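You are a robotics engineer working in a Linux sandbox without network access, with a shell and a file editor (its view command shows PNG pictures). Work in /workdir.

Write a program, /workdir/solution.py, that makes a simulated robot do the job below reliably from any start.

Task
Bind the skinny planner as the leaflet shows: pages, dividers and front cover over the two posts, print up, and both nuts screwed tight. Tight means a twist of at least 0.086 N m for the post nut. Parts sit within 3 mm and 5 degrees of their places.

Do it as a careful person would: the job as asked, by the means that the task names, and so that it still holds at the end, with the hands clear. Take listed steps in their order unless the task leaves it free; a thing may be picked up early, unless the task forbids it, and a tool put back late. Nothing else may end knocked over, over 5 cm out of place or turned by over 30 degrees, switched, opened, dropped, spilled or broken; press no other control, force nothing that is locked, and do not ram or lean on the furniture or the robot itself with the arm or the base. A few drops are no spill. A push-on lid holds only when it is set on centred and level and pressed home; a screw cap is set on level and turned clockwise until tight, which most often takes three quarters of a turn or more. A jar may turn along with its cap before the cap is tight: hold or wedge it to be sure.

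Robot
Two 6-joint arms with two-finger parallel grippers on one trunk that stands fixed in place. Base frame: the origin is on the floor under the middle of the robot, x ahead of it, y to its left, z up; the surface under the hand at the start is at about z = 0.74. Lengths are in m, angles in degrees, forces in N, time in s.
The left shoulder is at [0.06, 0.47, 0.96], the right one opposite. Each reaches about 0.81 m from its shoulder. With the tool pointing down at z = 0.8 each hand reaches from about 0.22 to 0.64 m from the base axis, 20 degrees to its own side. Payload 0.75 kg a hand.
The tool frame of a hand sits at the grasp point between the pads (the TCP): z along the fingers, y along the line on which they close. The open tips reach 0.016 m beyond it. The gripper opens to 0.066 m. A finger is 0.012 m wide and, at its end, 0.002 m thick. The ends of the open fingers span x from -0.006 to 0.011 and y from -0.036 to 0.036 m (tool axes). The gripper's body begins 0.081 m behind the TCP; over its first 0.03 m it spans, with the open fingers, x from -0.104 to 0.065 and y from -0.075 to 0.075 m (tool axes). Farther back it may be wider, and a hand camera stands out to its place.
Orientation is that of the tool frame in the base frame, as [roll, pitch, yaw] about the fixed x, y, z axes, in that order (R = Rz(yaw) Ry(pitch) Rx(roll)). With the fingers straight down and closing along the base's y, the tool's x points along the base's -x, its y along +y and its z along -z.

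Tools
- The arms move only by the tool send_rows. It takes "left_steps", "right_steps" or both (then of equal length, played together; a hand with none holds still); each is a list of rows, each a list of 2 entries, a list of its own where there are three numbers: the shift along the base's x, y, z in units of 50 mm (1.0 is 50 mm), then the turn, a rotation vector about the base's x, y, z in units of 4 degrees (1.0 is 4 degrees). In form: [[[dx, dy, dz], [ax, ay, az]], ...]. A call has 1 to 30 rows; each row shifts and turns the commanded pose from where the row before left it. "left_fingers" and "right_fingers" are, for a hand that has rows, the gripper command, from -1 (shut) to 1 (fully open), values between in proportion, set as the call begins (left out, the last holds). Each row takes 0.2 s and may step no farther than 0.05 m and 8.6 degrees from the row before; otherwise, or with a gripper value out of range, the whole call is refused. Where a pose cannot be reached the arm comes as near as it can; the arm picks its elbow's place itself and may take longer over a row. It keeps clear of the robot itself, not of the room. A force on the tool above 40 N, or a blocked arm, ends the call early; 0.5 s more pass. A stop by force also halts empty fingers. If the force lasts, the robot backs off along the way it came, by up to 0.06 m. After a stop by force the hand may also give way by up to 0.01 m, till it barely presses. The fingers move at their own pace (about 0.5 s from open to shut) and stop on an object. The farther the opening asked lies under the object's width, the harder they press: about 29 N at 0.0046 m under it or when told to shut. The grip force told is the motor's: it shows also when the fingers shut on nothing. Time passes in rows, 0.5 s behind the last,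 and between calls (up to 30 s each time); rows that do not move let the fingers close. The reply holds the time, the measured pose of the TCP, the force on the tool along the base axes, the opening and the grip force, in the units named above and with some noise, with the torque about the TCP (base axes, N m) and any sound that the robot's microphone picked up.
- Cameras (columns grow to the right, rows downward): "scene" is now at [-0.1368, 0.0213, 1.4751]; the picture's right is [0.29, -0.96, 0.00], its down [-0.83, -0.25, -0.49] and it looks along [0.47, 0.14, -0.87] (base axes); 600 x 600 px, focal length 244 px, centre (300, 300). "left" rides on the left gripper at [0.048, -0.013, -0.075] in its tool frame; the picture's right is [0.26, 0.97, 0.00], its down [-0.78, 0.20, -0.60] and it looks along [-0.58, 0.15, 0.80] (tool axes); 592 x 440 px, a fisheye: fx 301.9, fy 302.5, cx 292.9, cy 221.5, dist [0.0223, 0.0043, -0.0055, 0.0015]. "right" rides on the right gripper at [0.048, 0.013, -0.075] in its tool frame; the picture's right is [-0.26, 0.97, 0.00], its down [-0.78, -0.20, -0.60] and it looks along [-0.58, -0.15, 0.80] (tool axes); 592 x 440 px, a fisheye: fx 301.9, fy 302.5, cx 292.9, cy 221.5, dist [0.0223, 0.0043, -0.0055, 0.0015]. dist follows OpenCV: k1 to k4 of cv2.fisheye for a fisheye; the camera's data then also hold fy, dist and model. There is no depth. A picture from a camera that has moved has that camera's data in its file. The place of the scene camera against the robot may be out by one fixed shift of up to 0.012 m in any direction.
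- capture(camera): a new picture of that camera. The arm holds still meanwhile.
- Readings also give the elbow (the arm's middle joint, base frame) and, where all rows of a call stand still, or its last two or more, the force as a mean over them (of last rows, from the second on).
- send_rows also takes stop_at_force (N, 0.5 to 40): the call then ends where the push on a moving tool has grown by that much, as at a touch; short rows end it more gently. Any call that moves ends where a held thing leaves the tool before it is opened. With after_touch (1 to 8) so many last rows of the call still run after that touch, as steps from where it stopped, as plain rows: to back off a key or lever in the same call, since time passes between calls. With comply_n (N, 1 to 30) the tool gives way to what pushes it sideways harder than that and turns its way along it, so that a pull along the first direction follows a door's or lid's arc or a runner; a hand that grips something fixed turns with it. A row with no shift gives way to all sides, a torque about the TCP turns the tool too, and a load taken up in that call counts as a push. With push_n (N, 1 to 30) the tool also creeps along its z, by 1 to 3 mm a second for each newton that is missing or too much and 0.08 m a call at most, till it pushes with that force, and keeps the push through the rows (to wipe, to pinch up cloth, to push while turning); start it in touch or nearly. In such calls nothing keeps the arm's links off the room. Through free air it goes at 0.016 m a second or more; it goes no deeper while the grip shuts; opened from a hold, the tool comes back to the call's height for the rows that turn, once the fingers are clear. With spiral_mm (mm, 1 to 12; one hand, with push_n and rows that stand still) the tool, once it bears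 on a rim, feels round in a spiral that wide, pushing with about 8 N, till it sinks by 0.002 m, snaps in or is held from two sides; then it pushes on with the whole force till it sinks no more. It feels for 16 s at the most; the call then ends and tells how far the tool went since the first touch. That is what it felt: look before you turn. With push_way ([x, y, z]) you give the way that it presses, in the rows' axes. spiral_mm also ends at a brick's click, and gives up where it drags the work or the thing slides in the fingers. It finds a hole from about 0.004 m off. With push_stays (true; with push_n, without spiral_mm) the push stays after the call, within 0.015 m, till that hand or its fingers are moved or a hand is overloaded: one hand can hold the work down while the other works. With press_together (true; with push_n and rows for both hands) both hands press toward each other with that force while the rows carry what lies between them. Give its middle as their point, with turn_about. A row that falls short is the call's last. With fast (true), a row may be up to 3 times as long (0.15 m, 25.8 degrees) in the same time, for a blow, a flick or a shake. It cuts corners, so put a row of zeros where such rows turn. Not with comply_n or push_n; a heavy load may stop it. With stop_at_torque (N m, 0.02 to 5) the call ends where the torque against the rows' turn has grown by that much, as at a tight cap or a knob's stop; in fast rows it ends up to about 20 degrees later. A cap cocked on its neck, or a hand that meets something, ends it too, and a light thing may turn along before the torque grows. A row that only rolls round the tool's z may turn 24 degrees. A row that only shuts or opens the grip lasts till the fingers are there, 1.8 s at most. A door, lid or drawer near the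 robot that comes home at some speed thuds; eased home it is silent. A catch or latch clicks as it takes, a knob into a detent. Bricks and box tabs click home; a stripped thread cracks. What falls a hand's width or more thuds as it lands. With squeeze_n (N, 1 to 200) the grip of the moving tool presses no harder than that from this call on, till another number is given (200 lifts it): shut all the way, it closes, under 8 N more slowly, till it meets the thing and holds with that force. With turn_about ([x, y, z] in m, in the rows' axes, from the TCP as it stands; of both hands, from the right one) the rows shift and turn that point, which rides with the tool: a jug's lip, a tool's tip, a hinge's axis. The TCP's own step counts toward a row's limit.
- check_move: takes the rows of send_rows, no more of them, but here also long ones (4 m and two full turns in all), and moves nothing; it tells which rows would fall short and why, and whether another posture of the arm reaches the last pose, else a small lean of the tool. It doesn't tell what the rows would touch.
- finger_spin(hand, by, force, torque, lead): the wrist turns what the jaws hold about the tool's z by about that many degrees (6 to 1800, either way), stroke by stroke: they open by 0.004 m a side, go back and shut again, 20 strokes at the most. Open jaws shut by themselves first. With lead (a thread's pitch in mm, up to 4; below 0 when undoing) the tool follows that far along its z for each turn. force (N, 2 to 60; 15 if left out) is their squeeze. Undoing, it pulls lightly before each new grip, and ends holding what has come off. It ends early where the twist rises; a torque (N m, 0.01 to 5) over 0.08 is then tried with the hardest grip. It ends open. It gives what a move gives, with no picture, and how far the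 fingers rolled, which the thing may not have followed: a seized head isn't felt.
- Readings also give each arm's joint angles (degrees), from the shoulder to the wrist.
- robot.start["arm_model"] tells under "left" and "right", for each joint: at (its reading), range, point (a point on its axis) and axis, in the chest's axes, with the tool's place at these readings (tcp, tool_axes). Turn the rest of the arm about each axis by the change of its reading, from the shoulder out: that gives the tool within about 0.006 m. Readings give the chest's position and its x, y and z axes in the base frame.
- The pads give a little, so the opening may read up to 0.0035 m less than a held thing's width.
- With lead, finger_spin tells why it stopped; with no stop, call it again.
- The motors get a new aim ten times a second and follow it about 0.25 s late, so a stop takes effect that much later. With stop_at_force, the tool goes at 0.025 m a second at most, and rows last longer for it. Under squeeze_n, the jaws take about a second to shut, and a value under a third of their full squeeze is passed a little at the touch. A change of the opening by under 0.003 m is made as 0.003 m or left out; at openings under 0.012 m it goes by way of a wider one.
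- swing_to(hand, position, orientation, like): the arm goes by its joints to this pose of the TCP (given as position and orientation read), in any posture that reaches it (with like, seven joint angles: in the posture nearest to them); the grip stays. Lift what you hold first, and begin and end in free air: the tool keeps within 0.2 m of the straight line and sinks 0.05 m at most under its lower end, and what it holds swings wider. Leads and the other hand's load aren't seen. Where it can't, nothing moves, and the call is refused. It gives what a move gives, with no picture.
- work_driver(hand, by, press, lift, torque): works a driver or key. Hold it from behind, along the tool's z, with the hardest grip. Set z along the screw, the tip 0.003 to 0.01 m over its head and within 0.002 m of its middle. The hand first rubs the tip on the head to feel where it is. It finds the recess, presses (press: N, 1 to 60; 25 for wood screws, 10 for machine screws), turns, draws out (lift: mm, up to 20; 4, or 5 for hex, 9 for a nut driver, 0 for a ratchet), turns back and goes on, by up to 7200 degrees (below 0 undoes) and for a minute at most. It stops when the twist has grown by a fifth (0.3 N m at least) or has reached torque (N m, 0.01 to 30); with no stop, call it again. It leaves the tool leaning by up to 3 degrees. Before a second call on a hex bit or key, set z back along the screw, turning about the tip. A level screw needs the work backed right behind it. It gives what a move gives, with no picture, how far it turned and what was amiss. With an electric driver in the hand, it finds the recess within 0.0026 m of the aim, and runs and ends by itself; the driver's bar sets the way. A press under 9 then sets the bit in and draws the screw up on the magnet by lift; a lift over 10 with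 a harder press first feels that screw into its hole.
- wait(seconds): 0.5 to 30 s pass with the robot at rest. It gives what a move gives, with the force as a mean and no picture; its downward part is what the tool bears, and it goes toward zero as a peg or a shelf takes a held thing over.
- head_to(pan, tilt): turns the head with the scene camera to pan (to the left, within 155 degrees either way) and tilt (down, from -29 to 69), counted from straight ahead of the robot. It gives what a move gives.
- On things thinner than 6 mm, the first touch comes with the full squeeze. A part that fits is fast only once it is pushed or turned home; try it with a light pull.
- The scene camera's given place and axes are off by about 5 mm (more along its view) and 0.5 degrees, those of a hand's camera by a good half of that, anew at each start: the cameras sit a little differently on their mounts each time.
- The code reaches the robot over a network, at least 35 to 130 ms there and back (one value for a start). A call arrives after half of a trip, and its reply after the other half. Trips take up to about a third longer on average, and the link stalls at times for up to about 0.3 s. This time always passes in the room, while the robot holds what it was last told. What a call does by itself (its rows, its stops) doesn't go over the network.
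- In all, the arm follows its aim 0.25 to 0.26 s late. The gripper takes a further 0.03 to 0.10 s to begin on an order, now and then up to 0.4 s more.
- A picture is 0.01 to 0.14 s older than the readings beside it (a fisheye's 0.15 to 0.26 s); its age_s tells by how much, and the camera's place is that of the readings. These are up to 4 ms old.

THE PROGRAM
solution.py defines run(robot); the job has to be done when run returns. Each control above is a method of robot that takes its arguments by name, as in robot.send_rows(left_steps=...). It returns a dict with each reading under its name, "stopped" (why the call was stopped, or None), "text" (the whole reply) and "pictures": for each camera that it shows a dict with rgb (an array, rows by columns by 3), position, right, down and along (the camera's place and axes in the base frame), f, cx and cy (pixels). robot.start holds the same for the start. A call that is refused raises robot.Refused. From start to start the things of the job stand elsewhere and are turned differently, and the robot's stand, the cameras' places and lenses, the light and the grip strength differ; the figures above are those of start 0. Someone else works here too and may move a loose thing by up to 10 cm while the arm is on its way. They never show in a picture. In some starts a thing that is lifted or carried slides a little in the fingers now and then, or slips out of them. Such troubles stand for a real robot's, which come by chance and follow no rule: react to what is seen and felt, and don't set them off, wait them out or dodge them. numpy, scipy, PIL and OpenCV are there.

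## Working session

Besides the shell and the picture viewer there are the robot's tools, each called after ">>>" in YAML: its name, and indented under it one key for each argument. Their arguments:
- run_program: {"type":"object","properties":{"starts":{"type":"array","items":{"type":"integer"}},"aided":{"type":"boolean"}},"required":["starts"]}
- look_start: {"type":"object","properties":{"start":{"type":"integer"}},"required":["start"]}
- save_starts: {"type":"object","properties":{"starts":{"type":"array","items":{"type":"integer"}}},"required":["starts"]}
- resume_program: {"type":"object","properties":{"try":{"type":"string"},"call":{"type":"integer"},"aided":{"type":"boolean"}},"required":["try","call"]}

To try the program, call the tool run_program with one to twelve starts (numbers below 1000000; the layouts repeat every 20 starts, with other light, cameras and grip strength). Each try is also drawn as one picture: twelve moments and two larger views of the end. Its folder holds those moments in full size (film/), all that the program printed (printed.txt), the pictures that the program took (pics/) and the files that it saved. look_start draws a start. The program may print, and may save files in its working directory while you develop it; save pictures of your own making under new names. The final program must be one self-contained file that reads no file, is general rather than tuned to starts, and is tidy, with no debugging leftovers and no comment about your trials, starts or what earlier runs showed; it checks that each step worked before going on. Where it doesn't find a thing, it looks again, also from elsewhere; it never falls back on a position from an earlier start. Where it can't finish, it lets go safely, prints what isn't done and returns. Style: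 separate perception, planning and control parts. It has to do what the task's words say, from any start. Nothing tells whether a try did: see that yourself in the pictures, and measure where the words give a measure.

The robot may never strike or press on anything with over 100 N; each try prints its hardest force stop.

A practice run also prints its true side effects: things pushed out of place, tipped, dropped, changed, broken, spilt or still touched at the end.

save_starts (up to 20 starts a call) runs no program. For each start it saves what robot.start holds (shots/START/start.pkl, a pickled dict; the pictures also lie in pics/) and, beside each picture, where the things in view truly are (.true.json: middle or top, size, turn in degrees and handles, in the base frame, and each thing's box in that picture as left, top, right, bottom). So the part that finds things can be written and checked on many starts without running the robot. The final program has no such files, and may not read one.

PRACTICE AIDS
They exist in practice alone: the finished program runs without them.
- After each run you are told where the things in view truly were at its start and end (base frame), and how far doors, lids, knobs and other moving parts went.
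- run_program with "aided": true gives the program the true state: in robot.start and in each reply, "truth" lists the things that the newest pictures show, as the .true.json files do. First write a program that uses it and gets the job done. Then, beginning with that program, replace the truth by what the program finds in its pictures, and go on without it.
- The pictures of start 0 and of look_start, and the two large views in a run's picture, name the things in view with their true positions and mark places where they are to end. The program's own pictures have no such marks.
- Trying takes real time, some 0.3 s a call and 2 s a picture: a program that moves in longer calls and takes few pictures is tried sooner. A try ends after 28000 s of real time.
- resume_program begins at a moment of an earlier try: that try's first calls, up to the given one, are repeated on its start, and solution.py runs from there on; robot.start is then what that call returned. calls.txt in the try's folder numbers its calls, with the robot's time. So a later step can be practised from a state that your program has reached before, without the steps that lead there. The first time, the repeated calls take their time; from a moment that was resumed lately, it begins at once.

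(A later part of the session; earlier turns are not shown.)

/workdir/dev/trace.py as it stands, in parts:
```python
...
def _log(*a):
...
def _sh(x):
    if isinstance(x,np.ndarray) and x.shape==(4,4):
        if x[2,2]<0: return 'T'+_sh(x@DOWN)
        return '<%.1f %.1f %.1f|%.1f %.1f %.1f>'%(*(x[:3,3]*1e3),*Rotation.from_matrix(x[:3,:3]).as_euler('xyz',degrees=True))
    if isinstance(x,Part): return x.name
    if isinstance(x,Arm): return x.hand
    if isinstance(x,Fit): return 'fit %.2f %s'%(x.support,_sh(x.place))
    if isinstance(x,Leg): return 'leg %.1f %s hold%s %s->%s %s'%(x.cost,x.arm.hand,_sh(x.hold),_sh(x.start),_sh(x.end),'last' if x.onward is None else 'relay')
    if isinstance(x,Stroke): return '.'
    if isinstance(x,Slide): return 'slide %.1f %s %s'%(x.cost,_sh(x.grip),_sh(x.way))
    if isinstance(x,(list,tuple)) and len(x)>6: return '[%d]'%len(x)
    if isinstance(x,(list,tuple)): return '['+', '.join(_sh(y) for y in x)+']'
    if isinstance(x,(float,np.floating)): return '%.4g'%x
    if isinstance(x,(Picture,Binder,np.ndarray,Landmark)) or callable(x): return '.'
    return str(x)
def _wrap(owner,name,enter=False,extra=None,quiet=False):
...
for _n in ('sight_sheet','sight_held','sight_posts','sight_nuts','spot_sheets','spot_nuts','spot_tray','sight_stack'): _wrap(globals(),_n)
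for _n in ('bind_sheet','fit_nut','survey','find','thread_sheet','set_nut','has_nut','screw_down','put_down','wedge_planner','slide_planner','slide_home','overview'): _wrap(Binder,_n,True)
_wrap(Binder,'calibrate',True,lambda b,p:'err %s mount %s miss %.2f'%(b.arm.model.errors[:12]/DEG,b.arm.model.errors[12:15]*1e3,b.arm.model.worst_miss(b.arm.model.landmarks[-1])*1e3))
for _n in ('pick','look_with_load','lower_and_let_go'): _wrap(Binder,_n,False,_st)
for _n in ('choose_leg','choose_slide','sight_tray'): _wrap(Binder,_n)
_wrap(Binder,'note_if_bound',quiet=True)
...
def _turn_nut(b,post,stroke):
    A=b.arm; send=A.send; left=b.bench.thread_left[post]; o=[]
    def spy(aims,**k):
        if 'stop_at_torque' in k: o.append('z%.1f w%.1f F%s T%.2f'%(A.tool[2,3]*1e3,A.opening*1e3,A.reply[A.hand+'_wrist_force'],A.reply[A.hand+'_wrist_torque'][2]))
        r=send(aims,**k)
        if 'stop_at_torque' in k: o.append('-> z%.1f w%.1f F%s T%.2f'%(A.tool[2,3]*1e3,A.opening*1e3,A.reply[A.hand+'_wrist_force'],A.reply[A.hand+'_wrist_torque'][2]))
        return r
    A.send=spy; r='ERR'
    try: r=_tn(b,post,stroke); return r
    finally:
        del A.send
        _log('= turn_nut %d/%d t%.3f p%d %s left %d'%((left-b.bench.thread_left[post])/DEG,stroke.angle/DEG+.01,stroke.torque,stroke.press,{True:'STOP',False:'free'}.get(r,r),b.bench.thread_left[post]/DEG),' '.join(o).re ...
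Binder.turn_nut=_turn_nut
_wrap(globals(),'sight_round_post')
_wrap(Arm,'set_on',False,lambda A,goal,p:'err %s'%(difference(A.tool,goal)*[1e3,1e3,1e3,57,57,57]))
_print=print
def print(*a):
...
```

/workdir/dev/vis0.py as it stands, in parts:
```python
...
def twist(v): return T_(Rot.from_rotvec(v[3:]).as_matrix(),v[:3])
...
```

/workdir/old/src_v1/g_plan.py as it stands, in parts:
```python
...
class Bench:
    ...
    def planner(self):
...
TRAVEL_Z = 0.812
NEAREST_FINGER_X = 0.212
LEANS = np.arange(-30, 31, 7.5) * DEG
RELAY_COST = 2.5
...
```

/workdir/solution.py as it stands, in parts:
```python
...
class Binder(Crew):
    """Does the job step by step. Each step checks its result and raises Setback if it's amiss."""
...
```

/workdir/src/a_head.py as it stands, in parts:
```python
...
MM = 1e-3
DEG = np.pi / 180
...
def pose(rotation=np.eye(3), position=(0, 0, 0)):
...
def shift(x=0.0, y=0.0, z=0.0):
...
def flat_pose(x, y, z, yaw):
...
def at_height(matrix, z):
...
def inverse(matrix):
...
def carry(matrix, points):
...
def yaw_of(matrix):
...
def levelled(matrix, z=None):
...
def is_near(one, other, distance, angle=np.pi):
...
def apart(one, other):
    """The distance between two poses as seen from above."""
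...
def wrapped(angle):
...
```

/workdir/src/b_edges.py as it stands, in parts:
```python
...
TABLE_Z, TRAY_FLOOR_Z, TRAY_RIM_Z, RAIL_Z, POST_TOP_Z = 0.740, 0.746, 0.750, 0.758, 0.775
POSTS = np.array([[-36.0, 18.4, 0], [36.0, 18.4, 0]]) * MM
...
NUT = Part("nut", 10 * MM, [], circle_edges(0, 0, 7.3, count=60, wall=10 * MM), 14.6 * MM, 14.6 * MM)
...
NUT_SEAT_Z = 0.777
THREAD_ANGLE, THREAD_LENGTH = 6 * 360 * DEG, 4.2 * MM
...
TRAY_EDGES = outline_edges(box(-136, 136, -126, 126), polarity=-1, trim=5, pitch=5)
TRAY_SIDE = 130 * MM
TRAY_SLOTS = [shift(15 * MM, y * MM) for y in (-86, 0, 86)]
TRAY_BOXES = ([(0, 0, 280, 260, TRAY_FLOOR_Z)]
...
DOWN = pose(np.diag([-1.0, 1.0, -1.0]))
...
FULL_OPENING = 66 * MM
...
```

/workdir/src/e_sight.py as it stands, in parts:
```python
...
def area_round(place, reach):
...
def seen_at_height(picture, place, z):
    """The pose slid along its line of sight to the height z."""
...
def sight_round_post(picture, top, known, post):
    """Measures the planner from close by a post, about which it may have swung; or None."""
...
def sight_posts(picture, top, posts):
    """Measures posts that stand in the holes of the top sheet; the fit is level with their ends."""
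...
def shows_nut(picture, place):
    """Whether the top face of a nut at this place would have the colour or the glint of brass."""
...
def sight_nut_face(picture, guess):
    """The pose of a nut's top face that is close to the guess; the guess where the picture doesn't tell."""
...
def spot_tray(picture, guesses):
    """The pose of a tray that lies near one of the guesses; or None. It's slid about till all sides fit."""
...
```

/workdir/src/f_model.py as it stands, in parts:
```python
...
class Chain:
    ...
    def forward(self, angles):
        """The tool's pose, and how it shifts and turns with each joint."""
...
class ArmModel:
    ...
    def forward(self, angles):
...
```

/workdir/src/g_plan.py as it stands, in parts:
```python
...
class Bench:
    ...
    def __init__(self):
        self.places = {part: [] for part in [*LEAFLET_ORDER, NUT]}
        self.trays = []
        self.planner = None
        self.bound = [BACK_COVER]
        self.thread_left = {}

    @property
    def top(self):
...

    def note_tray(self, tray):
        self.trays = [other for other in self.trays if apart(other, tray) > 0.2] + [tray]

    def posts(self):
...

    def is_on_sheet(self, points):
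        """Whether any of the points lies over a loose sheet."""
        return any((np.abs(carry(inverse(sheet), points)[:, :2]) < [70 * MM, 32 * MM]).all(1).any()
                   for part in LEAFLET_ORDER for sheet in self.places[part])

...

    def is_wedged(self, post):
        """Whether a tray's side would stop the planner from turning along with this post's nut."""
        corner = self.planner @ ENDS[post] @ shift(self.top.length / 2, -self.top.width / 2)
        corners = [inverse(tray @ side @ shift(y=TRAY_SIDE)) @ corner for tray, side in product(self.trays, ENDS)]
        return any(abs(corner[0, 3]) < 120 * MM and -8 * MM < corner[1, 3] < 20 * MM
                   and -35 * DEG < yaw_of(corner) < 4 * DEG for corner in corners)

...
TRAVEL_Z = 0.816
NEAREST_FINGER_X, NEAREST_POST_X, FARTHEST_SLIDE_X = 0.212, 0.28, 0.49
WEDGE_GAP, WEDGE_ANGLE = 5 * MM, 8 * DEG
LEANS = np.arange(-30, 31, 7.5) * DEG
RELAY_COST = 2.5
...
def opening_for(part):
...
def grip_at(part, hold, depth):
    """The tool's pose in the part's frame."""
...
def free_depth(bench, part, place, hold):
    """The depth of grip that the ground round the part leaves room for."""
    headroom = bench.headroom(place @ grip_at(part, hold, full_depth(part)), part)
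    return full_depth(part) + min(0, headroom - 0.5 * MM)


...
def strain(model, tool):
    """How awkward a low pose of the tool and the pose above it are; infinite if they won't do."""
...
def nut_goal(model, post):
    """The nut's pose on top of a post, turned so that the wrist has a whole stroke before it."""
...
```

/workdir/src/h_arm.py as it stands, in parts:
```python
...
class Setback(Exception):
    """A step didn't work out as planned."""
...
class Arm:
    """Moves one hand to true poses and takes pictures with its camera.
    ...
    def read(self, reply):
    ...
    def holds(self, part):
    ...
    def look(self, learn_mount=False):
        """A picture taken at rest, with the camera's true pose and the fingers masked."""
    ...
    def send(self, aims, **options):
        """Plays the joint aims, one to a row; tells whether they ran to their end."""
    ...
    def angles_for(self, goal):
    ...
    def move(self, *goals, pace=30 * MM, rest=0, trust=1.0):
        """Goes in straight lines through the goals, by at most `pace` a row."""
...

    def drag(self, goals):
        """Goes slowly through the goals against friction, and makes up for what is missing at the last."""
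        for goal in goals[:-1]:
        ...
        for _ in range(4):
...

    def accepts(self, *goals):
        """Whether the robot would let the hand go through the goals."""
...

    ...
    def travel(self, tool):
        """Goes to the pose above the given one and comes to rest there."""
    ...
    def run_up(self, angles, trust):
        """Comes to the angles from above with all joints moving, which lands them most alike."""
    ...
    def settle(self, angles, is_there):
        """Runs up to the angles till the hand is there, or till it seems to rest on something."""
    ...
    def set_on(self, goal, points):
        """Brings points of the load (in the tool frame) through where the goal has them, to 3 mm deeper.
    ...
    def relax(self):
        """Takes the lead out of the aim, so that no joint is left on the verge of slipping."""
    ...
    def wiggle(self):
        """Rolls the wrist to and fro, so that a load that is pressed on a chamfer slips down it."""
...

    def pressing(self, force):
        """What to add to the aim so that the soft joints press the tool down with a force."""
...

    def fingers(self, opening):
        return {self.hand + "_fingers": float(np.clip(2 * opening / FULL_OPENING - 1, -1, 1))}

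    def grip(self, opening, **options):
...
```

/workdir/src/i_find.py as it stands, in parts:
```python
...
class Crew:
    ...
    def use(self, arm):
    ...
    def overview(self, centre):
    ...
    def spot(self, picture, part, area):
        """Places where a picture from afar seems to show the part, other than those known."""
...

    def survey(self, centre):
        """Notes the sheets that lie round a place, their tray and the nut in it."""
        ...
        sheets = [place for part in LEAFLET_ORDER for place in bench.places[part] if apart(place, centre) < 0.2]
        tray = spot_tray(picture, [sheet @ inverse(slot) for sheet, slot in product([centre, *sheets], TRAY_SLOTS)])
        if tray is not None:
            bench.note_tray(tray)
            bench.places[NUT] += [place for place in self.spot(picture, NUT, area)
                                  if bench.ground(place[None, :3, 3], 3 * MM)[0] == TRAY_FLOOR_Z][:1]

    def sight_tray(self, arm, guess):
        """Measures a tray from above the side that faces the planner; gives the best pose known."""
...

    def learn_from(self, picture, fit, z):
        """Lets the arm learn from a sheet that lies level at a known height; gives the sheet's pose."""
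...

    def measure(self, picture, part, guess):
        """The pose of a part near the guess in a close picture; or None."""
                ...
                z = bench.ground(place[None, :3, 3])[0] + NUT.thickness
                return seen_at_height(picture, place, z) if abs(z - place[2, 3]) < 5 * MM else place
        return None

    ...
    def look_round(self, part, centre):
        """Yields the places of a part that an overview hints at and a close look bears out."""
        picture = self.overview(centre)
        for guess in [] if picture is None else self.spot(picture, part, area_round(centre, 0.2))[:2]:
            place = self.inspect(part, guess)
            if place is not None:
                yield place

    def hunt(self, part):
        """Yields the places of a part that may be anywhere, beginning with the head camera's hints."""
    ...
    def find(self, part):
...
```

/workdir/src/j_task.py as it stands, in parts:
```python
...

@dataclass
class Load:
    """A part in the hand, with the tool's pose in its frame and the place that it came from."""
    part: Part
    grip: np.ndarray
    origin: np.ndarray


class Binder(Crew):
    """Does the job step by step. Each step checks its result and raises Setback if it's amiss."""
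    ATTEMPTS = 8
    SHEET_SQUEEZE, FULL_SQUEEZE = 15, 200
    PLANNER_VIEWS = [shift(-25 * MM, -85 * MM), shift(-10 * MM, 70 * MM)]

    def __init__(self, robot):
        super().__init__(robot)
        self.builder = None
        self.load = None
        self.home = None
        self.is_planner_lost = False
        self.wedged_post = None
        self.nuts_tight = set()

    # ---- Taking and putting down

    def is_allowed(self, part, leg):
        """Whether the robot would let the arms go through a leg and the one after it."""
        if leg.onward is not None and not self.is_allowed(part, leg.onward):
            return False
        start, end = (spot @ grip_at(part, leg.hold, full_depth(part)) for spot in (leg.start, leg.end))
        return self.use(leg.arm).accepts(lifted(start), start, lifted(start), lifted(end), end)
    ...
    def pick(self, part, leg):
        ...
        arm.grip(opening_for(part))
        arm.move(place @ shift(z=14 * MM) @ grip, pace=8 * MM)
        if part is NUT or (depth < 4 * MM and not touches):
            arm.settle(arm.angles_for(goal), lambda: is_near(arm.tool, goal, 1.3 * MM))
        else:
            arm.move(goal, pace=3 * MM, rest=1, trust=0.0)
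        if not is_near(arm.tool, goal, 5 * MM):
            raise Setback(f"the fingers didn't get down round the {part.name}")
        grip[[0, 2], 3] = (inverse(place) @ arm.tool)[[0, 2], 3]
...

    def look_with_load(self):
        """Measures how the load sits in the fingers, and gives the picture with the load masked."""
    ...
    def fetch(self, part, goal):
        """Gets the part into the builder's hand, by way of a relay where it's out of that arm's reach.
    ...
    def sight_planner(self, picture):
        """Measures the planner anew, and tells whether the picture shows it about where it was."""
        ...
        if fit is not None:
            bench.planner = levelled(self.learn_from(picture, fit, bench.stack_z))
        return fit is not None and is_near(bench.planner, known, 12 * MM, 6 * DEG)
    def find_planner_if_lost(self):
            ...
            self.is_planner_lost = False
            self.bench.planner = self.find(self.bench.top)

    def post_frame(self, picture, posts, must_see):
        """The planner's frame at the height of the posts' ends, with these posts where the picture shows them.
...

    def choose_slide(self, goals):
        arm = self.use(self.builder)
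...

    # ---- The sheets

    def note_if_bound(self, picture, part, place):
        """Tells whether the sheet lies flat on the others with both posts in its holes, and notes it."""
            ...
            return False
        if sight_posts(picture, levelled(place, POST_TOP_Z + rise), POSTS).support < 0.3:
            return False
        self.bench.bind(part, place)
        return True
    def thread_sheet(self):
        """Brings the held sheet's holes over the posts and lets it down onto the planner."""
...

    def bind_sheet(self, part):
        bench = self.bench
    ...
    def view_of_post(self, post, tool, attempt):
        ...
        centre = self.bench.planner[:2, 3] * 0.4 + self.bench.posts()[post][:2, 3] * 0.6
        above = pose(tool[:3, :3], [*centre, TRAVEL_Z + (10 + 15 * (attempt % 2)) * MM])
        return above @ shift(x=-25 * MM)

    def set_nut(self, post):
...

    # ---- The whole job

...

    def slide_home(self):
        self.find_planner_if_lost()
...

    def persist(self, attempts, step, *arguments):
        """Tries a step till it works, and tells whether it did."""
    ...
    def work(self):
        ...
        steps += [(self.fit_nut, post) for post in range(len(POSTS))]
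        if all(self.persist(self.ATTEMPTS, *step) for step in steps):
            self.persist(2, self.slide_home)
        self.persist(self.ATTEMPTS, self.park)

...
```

```bash
cd /workdir && mkdir -p old/src_wedge && cp src/*.py dev/trace.py old/src_wedge/ && python - <<'E'
import re
def edit(path, pairs):
    s=open(path).read()
    for a,b in pairs:
        if isinstance(a,tuple):
            i=s.index(a[0]); j=len(s) if a[1] is None else s.index(a[1],i); s=s[:i]+b+s[j:]
        else:
            assert s.count(a)==1,(path,a,s.count(a)); s=s.replace(a,b)
    open(path,'w').write(s)
open('dev/ed.py','w').write('''def edit(path, pairs):
    s=open(path).read()
    for a,b in pairs:
        if isinstance(a,tuple):
            i=s.index(a[0]); j=len(s) if a[1] is None else s.index(a[1],i); s=s[:i]+b+s[j:]
        else:
            assert s.count(a)==1,(path,a,s.count(a)); s=s.replace(a,b)
    open(path,'w').write(s)
''')
edit('src/b_edges.py',[("TRAY_SIDE = 130 * MM\n","")])
edit('src/g_plan.py',[
 ("        self.thread_left = {}\n","        self.thread_left = {}\n        self.turned_nut = None\n"),
 ("    def note_tray(self, tray):",'''    def note_planner(self, place):
        """Notes the planner's pose. What it has turned along with a nut is still left of that nut's thread."""
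        if self.turned_nut is not None:
            self.thread_left[self.turned_nut] += wrapped(yaw_of(self.planner) - yaw_of(place))
        self.planner, self.turned_nut = levelled(place, self.stack_z), None

    def note_tray(self, tray):'''),
 (("\n    def is_wedged","\n\nTRAVEL_Z"),""),
 ("NEAREST_FINGER_X, NEAREST_POST_X, FARTHEST_SLIDE_X = 0.212, 0.28, 0.49\nWEDGE_GAP, WEDGE_ANGLE = 5 * MM, 8 * DEG\n","NEAREST_FINGER_X = 0.212\n"),
 ("min(0, headroom - 0.5 * MM)","min(0, headroom - (1.5 if part is NUT else 0.5) * MM)"),
 (("@dataclass\nclass Stroke",None),'''@dataclass
class Stroke:
    """One turn of the wrist with a nut: how far, in what steps, to what twist (N m) and under what press (N).

    The press keeps the planner from turning along. It goes through the nut, or through the
    fingertips where they bear on the cover, which leaves the whole grip for the twist.
    """
    angle: float
    step: float
    torque: float
    press: float
    bears_on_cover: bool = False


CATCH_THREAD = Stroke(270 * DEG, 22.5 * DEG, 0.06, 10)
RUN_DOWN = Stroke(270 * DEG, 22.5 * DEG, 0.06, 8)
TIGHTEN = Stroke(30 * DEG, 3 * DEG, 0.09, 14, bears_on_cover=True)
STROKE_DEPTH = 6 * MM
STROKE_GRIP = grip_at(NUT, shift(1.5 * MM), STROKE_DEPTH)
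STROKE_LEEWAY = (2.2 * MM, 3 * MM, 2 * MM)


def stroke_stance(model, planner, post, stroke):
    """A seated nut's pose, turned as a stroke begins. Fingertips find the cover on either side along its spine."""
    end = planner @ shift(*POSTS[post])
    if not stroke.bears_on_cover:
        return at_height(nut_goal(model, end), NUT_SEAT_Z)
    places = [at_height(end @ flat_pose(0, 0, 0, yaw * DEG + stroke.angle / 2), NUT_SEAT_Z) for yaw in (90, -90)]
    return min(places, key=lambda place: strain(model, place @ STROKE_GRIP))
'''),
])
edit('src/h_arm.py',[
 (("    def drag(","    def accepts"),""),
 (("    def pressing(","    def fingers"),'''    def roll(self, angle):
        self.send([self.aim + angle * self.WRIST] * 2)

    def press(self, force):
        """Lets the soft joints press the tool down with a force, of which their friction takes a part."""
        give = force * self.chain.forward(self.angles)[1][2] / self.STIFFNESS
        self.send([self.angles + self.bias - give] * 3)

'''),
])
edit('src/i_find.py',[
 (("    def sight_tray","    def learn_from"),""),
 ("return seen_at_height(picture, place, z) if abs(z - place[2, 3]) < 5 * MM else place","return seen_at_height(picture, place, z) if place[2, 3] < z + 5 * MM else place"),
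 ('''        picture = self.overview(centre)
        for guess in [] if picture is None else self.spot(picture, part, area_round(centre, 0.2))[:2]:
''','''        picture = self.overview(centre)
        if picture is None:
            return
        for known in [tray for tray in self.bench.trays if apart(tray, centre) < 0.17]:
            self.note_tray(picture, [known @ flat_pose(0, 0, 0, yaw * DEG) for yaw in (0, -5, 5, -10, 10)])
        for guess in self.spot(picture, part, area_round(centre, 0.2))[:2]:
'''),
 ('''        tray = spot_tray(picture, [sheet @ inverse(slot) for sheet, slot in product([centre, *sheets], TRAY_SLOTS)])
        if tray is not None:
            bench.note_tray(tray)
''','''        if self.note_tray(picture, [sheet @ inverse(slot) for sheet, slot in product([centre, *sheets], TRAY_SLOTS)]):
'''),
 ("    def survey(self, centre):",'''    def note_tray(self, picture, guesses):
        """Notes a tray near one of the guesses, and tells whether the picture shows one."""
        tray = spot_tray(picture, guesses)
        if tray is not None:
            self.bench.note_tray(tray)
        return tray is not None

    def survey(self, centre):'''),
])
edit('src/j_task.py',[
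 ("        self.home = None\n",""),("        self.wedged_post = None\n",""),
 ('''        arm.move(place @ shift(z=14 * MM) @ grip, pace=8 * MM)
        if part is NUT or''','''        arm.move(place @ shift(z=27 * MM) @ grip, pace=8 * MM, rest=1, trust=0.7)
        arm.move(place @ shift(z=14 * MM) @ grip, pace=4 * MM, rest=1, trust=0.5)
        if part is NUT or'''),
 ("        if not is_near(arm.tool, goal, 5 * MM):\n            raise Setback(f\"the fingers didn't get down","        if abs((arm.tool - goal)[2, 3]) > 4.5 * MM or apart(arm.tool, goal) > (4 if part is NUT else 8) * MM:\n            raise Setback(f\"the fingers didn't get down"),
 ("            bench.planner = levelled(self.learn_from(picture, fit, bench.stack_z))","            bench.note_planner(self.learn_from(picture, fit, bench.stack_z))"),
 ("            self.bench.planner = self.find(self.bench.top)","            self.bench.note_planner(self.find(self.bench.top))"),
 (("    def choose_slide","    # ---- The sheets"),""),
 ('''        if sight_posts(picture, levelled(place, POST_TOP_Z + rise), POSTS).support < 0.3:
            return False
''','''        enough = 0.3 if is_near(place, seat, 4 * MM, 3 * DEG) else 0.5
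        if sight_posts(picture, levelled(place, POST_TOP_Z + rise), POSTS).support < enough:
            return False
'''),
 (("    def bind_sheet","    # ---- The whole job"),'''    def press_home(self, part):
        """Pushes a sheet that hangs on the posts down them, with the fingertips between its holes."""
        arm, bench = self.arm, self.bench
        seat = at_height(bench.planner @ shift(*POSTS.mean(0)), bench.stack_z + part.thickness)
        tools = [seat @ flat_pose(0, 0, 0, yaw * DEG) @ grip_at(part, shift(3 * MM), 0) for yaw in (90, -90)]
        tool = min(tools, key=lambda tool: strain(arm.model, tool))
        view = arm.tool
        arm.grip(24 * MM)
        arm.travel(tool)
        arm.move(shift(z=14 * MM) @ tool, pace=8 * MM, rest=1, trust=0.5)
        arm.move(tool, pace=2 * MM, rest=2, trust=0.0)
        arm.travel(view)
        arm.grip(FULL_OPENING)

    def bind_sheet(self, part):
        bench = self.bench
        self.find_planner_if_lost()
        if not self.fetch(part, at_height(bench.planner, POST_TOP_Z + part.thickness)):
            return
        self.thread_sheet()
        for attempt in range(3):
            picture = self.arm.look()
            place = self.measure(picture, part, bench.places[part][0])
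            if place is not None and self.note_if_bound(picture, part, place):
                return
            if attempt == 2 or place is None or not bench.hangs_on_posts(part, place):
                raise Setback(f"the {part.name} doesn't lie flat on the planner")
            self.press_home(part)

    # ---- The nuts

    def view_of_post(self, post, tool, attempt):
        """A pose above the tool's from which the camera sees a post and most of the planner."""
        centre = self.bench.planner[:2, 3] * 0.4 + self.bench.posts()[post][:2, 3] * 0.6
        above = pose(tool[:3, :3], [*centre, TRAVEL_Z + (10 + 15 * (attempt % 2)) * MM])
        return above @ shift(x=-25 * MM)

    def set_nut(self, post):
        """Sets the held nut on a post, down to the start of the thread."""
        arm, load, bench = self.arm, self.load, self.bench
        for attempt in range(7):
            goal = nut_goal(arm.model, bench.posts()[post]) @ load.grip
            arm.travel(self.view_of_post(post, goal, attempt))
            picture = self.look_with_load()
            frame = self.post_frame(picture, POSTS[[post]], attempt < 2) if self.sight_planner(picture) else None
            if frame is None:
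                continue
            aside = flat_pose(0, 0, 0, attempt * 120 * DEG) @ shift(0.6 * MM * (attempt > 1))
            end = frame @ shift(*POSTS[post]) @ aside
            goal = at_height(nut_goal(arm.model, end), end[2, 3] + NUT.thickness - 2 * MM) @ load.grip
            arm.set_on(goal, carry(inverse(load.grip), [[0, 0, -NUT.thickness]]))
            if (arm.tool - goal)[2, 3] > -1 * MM:
                arm.wiggle()
            if (arm.tool - goal)[2, 3] < -0.2 * MM:
                self.load, bench.thread_left[post] = None, THREAD_ANGLE
                return
        raise Setback("the nut didn't go onto its post")

    def nut_place(self, post):
        """Where the nut is on its post, going by the thread that is left."""
        gap = THREAD_LENGTH * max(self.bench.thread_left[post], 0) / THREAD_ANGLE
        return at_height(nut_goal(self.builder.model, self.bench.posts()[post]), NUT_SEAT_Z + gap)

    def has_nut(self, post):
        """Looks whether a nut was set on a post and is there."""
        if post not in self.bench.thread_left:
            return False
        arm = self.use(self.builder)
        for attempt in range(4):
            arm.travel(self.view_of_post(post, self.nut_place(post) @ DOWN, attempt))
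            picture = arm.look()
            if self.sight_planner(picture) and shows_nut(picture, self.nut_place(post)):
                return True
        if self.is_planner_lost:
            raise Setback("the planner isn't where it was")
        del self.bench.thread_left[post]
        return False

    def face_nut(self, post, stroke):
        """Brings the open fingers down round a nut on its post, so that they have it well between their pads."""
        arm, bench = self.arm, self.bench
        angles = arm.angles_for(stroke_stance(arm.model, bench.planner, post, stroke) @ STROKE_GRIP)
        arm.grip(opening_for(NUT))
        arm.roll(angles[5] - arm.angles[5])
        arm.run_up(angles, 0.6)
        for _ in range(4):
            arm.relax()
            picture = arm.look()
            fit = sight_round_post(picture, bench.top, bench.planner, POSTS[post])
            top = self.nut_place(post)[2, 3]
            if fit is None or not shows_nut(picture, at_height(fit.place @ shift(*POSTS[post]), top)):
                raise Setback("the nut isn't between the fingers")
            bench.note_planner(fit.place)
            nut = sight_nut_face(picture, self.nut_place(post))
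            stance = stroke_stance(arm.model, bench.planner, post, stroke)
            tool = pose(stance[:3, :3], [*nut[:2, 3], NUT_SEAT_Z + fit.place[2, 3] - bench.stack_z]) @ STROKE_GRIP
            if (np.abs(inverse(tool) @ arm.tool)[:3, 3] < STROKE_LEEWAY).all():
                return
            arm.settle(arm.angles_for(tool), lambda: is_near(arm.tool, tool, 1.3 * MM))
        arm.relax()

    def turn_nut(self, post, stroke):
        """One clockwise stroke with the nut; tells whether the twist has ended it."""
        arm, bench = self.arm, self.bench
        arm.grip(0, squeeze_n=self.FULL_SQUEEZE)
        if not arm.holds(NUT):
            raise Setback("the fingers didn't close on the nut on its post")
        if stroke.bears_on_cover:
            arm.grip(NUT.width + 4 * MM)
            arm.move(shift(z=STROKE_DEPTH - NUT.thickness - 1 * MM) @ arm.tool, pace=1.5 * MM, trust=0.0)
        arm.press(stroke.press)
        if stroke.bears_on_cover:
            arm.grip(0)
        start, count = arm.angles[5], int(np.ceil(stroke.angle / stroke.step))
        aims = [arm.aim - Arm.WRIST * stroke.angle * min(row / count, 1) for row in range(1, count + 3)]
        is_stopped = not arm.send(aims, stop_at_torque=stroke.torque)
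        bench.thread_left[post] -= start - arm.angles[5]
        bench.turned_nut = post
        if is_stopped and "torque" not in str(arm.reply["stopped"]):
            raise Setback(f"the turning of the nut was cut short ({arm.reply['stopped']})")
        arm.relax()
        arm.grip(NUT.width + 6 * MM)
        arm.move(shift(z=9 * MM) @ arm.tool, trust=0.0)
        return is_stopped

    def run_down(self, post):
        """Spins the nut down its thread till it's nearly seated, or till the twist keeps rising."""
        left, stops = self.bench.thread_left, 0
        for _ in range(12):
            if left[post] < 120 * DEG or stops == 2:
                return
            self.face_nut(post, RUN_DOWN)
            stroke = replace(RUN_DOWN, angle=min(RUN_DOWN.angle, left[post] - 90 * DEG))
            stops = stops + 1 if self.turn_nut(post, stroke) else 0
        raise Setback("the planner turns along with the nut")

    def tighten(self, post):
        pass

    def fit_nut(self, post):
        self.find_planner_if_lost()
        if not self.has_nut(post):
            self.fetch(NUT, nut_goal(self.builder.model, self.bench.posts()[post]))
            self.set_nut(post)
            self.turn_nut(post, CATCH_THREAD)
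            if not self.has_nut(post):
                raise Setback("the nut didn't stay on its post")
        self.run_down(post)
        self.tighten(post)
        if not self.has_nut(post):
            raise Setback("the nut isn't on its post")
        self.nuts_tight.add(post)

'''),
 (("    def slide_home","    def persist"),""),
 ('''        if all(self.persist(self.ATTEMPTS, *step) for step in steps):
            self.persist(2, self.slide_home)
''','''        for step in steps:
            if not self.persist(self.ATTEMPTS, *step):
                break
'''),
])
edit('src/g_plan.py',[("    def is_on_sheet(self",'''    def hangs_on_posts(self, part, place):
        """Whether a sheet is in line with the planner and lower than if it lay on the posts' ends."""
        holes = carry(place, POSTS - [0, 0, part.thickness])
        return is_near(levelled(place, self.stack_z), self.planner, 4 * MM, 4 * DEG) and holes[:, 2].max() < POST_TOP_Z - 1 * MM

    def is_on_sheet(self''')])
E
grep -n "^POSTS\|^POST_TOP" src/*.py
```

```text
src/b_edges.py:39:POSTS = np.array([[-36.0, 18.4, 0], [36.0, 18.4, 0]]) * MM
```

```bash
cd /workdir && python - <<'E'
exec(open('dev/ed.py').read())
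edit('dev/trace.py',[
 ("    if isinstance(x,Slide): return 'slide %.1f %s %s'%(x.cost,_sh(x.grip),_sh(x.way))\n",""),
 ("'has_nut','screw_down','put_down','wedge_planner','slide_planner','slide_home','overview')","'has_nut','run_down','put_down','press_home','overview')"),
 ("('choose_leg','choose_slide','sight_tray')","('choose_leg',)"),
 ("_wrap(globals(),'sight_round_post')","_wrap(globals(),'sight_round_post')\n_wrap(Arm,'wiggle',False,lambda A:'z%.1f'%(A.tool[2,3]*1e3))"),
 ("stroke.angle/DEG+.01,stroke.torque,stroke.press,","stroke.angle/DEG+.01,stroke.torque,stroke.press,"),
])
E
cat > dev/x12.py <<'E'
# B-mode experiment without a wedge
_CAP_T=2000; _CAP_S=9
_X={}
_rd=Binder.run_down
def _run_down(b,post):
    if post==0 and 'free' not in _X:
        _X['free']=1; _log('MODE free')
        b.face_nut(post,RUN_DOWN); b.turn_nut(post,replace(RUN_DOWN,angle=22*DEG,step=11*DEG,press=0))
    if post not in _X: _rd(b,post)
Binder.run_down=_run_down
def _tighten(b,post):
    left=b.bench.thread_left
    V=int(abs(b.robot.start['left_position'][0])*1e4)%2
    X=_X.setdefault(post,{'press':10 if (V+post)%2 else 15,'n':0,'todo':[.09,.12,.15,.3]+([.3]*3+[.12]+[.3]*3+[.12]+[.3]*3+[.12,.15] if post else [])})
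    _log('MODE B')
    def go(t):
        yaw=yaw_of(b.bench.planner)
        b.face_nut(post,TIGHTEN)
        if wrapped(yaw-yaw_of(b.bench.planner))>8*DEG and X['n']: X['press']=min(X['press']+4,27)
        X['n']+=1
        return b.turn_nut(post,replace(TIGHTEN,torque=t,press=X['press']))
    while left[post]>-20*DEG and X['n']<7: go(.09)
    while X['todo']: go(X['todo'].pop(0))
    b.face_nut(post,TIGHTEN)
Binder.tighten=_tighten
E
cat dev/build.py; python dev/build.py dev/trace.py dev/x12.py && python - <<'E'
import ast,builtins,sys
src=open('/workdir/solution.py').read(); t=ast.parse(src)
ns={}; exec(compile(src,'s','exec'),ns)
names={n.id for n in ast.walk(t) if isinstance(n,ast.Name) and isinstance(n.ctx,ast.Load)}
stores={n.id for n in ast.walk(t) if isinstance(n,ast.Name) and isinstance(n.ctx,ast.Store)}|{a.arg for a in ast.walk(t) if isinstance(a,ast.arg)}|{n.name for n in ast.walk(t) if isinstance(n,(ast.FunctionDef,ast.ExceptHandler))}
print('undefined',[n for n in names if n not in ns and n not in stores and not hasattr(builtins,n)])
defs={n.name for n in ast.walk(t) if isinstance(n,ast.FunctionDef)}
attrs={n.attr for n in ast.walk(t) if isinstance(n,ast.Attribute)}
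print('unused',[d for d in defs if d not in attrs and d not in names and not d.startswith('_')])
own={n.attr for n in ast.walk(t) if isinstance(n,ast.Attribute) and isinstance(n.value,ast.Name) and n.value.id in('self','arm','bench')}
st={n.attr for n in ast.walk(t) if isinstance(n,ast.Attribute) and isinstance(n.ctx,ast.Store)}
print('attrs?',[a for a in own if a not in defs and a not in st and a not in stores])
E
```

```text
import sys,glob
s='\n\n'.join(open(f).read().strip('\n')+'\n' for f in sorted(glob.glob('/workdir/src/*.py')))
for f in sys.argv[1:]: s+='\n\n'+open(f).read()
open('/workdir/solution.py','w').write(s); compile(s,'solution.py','exec'); print(len(s.splitlines()),'lines')
2126 lines
undefined []
unused []
attrs? []
```

```bash
cd /workdir && cat > dev/lint.py <<'E'
import ast,builtins,sys
src=open('/workdir/solution.py').read(); t=ast.parse(src)
ns={}; exec(compile(src,'s','exec'),ns)
W=list(ast.walk(t))
names={n.id for n in W if isinstance(n,ast.Name) and isinstance(n.ctx,ast.Load)}
stores={n.id for n in W if isinstance(n,ast.Name) and isinstance(n.ctx,ast.Store)}|{a.arg for a in W if isinstance(a,ast.arg)}|{n.name for n in W if isinstance(n,(ast.FunctionDef,ast.ExceptHandler))}
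print('undefined',[n for n in names if n not in ns and n not in stores and not hasattr(builtins,n)])
defs={n.name for n in W if isinstance(n,ast.FunctionDef)}
attrs={n.attr for n in W if isinstance(n,ast.Attribute) and isinstance(n.ctx,ast.Load)}
print('unused',[d for d in defs|{s for s in stores if s and s.isupper()} if d not in attrs and d not in names and not d.startswith('_')])
own={n.attr for n in W if isinstance(n,ast.Attribute) and isinstance(n.value,ast.Name) and n.value.id in('self','arm','bench')}
st={n.attr for n in W if isinstance(n,ast.Attribute) and isinstance(n.ctx,ast.Store)}
print('attrs?',[a for a in own if a not in defs and a not in st and a not in stores])
print('long',[i+1 for i,l in enumerate(src.split('\n')) if len(l)>120][:30])
E
```

```text
(no output)
```

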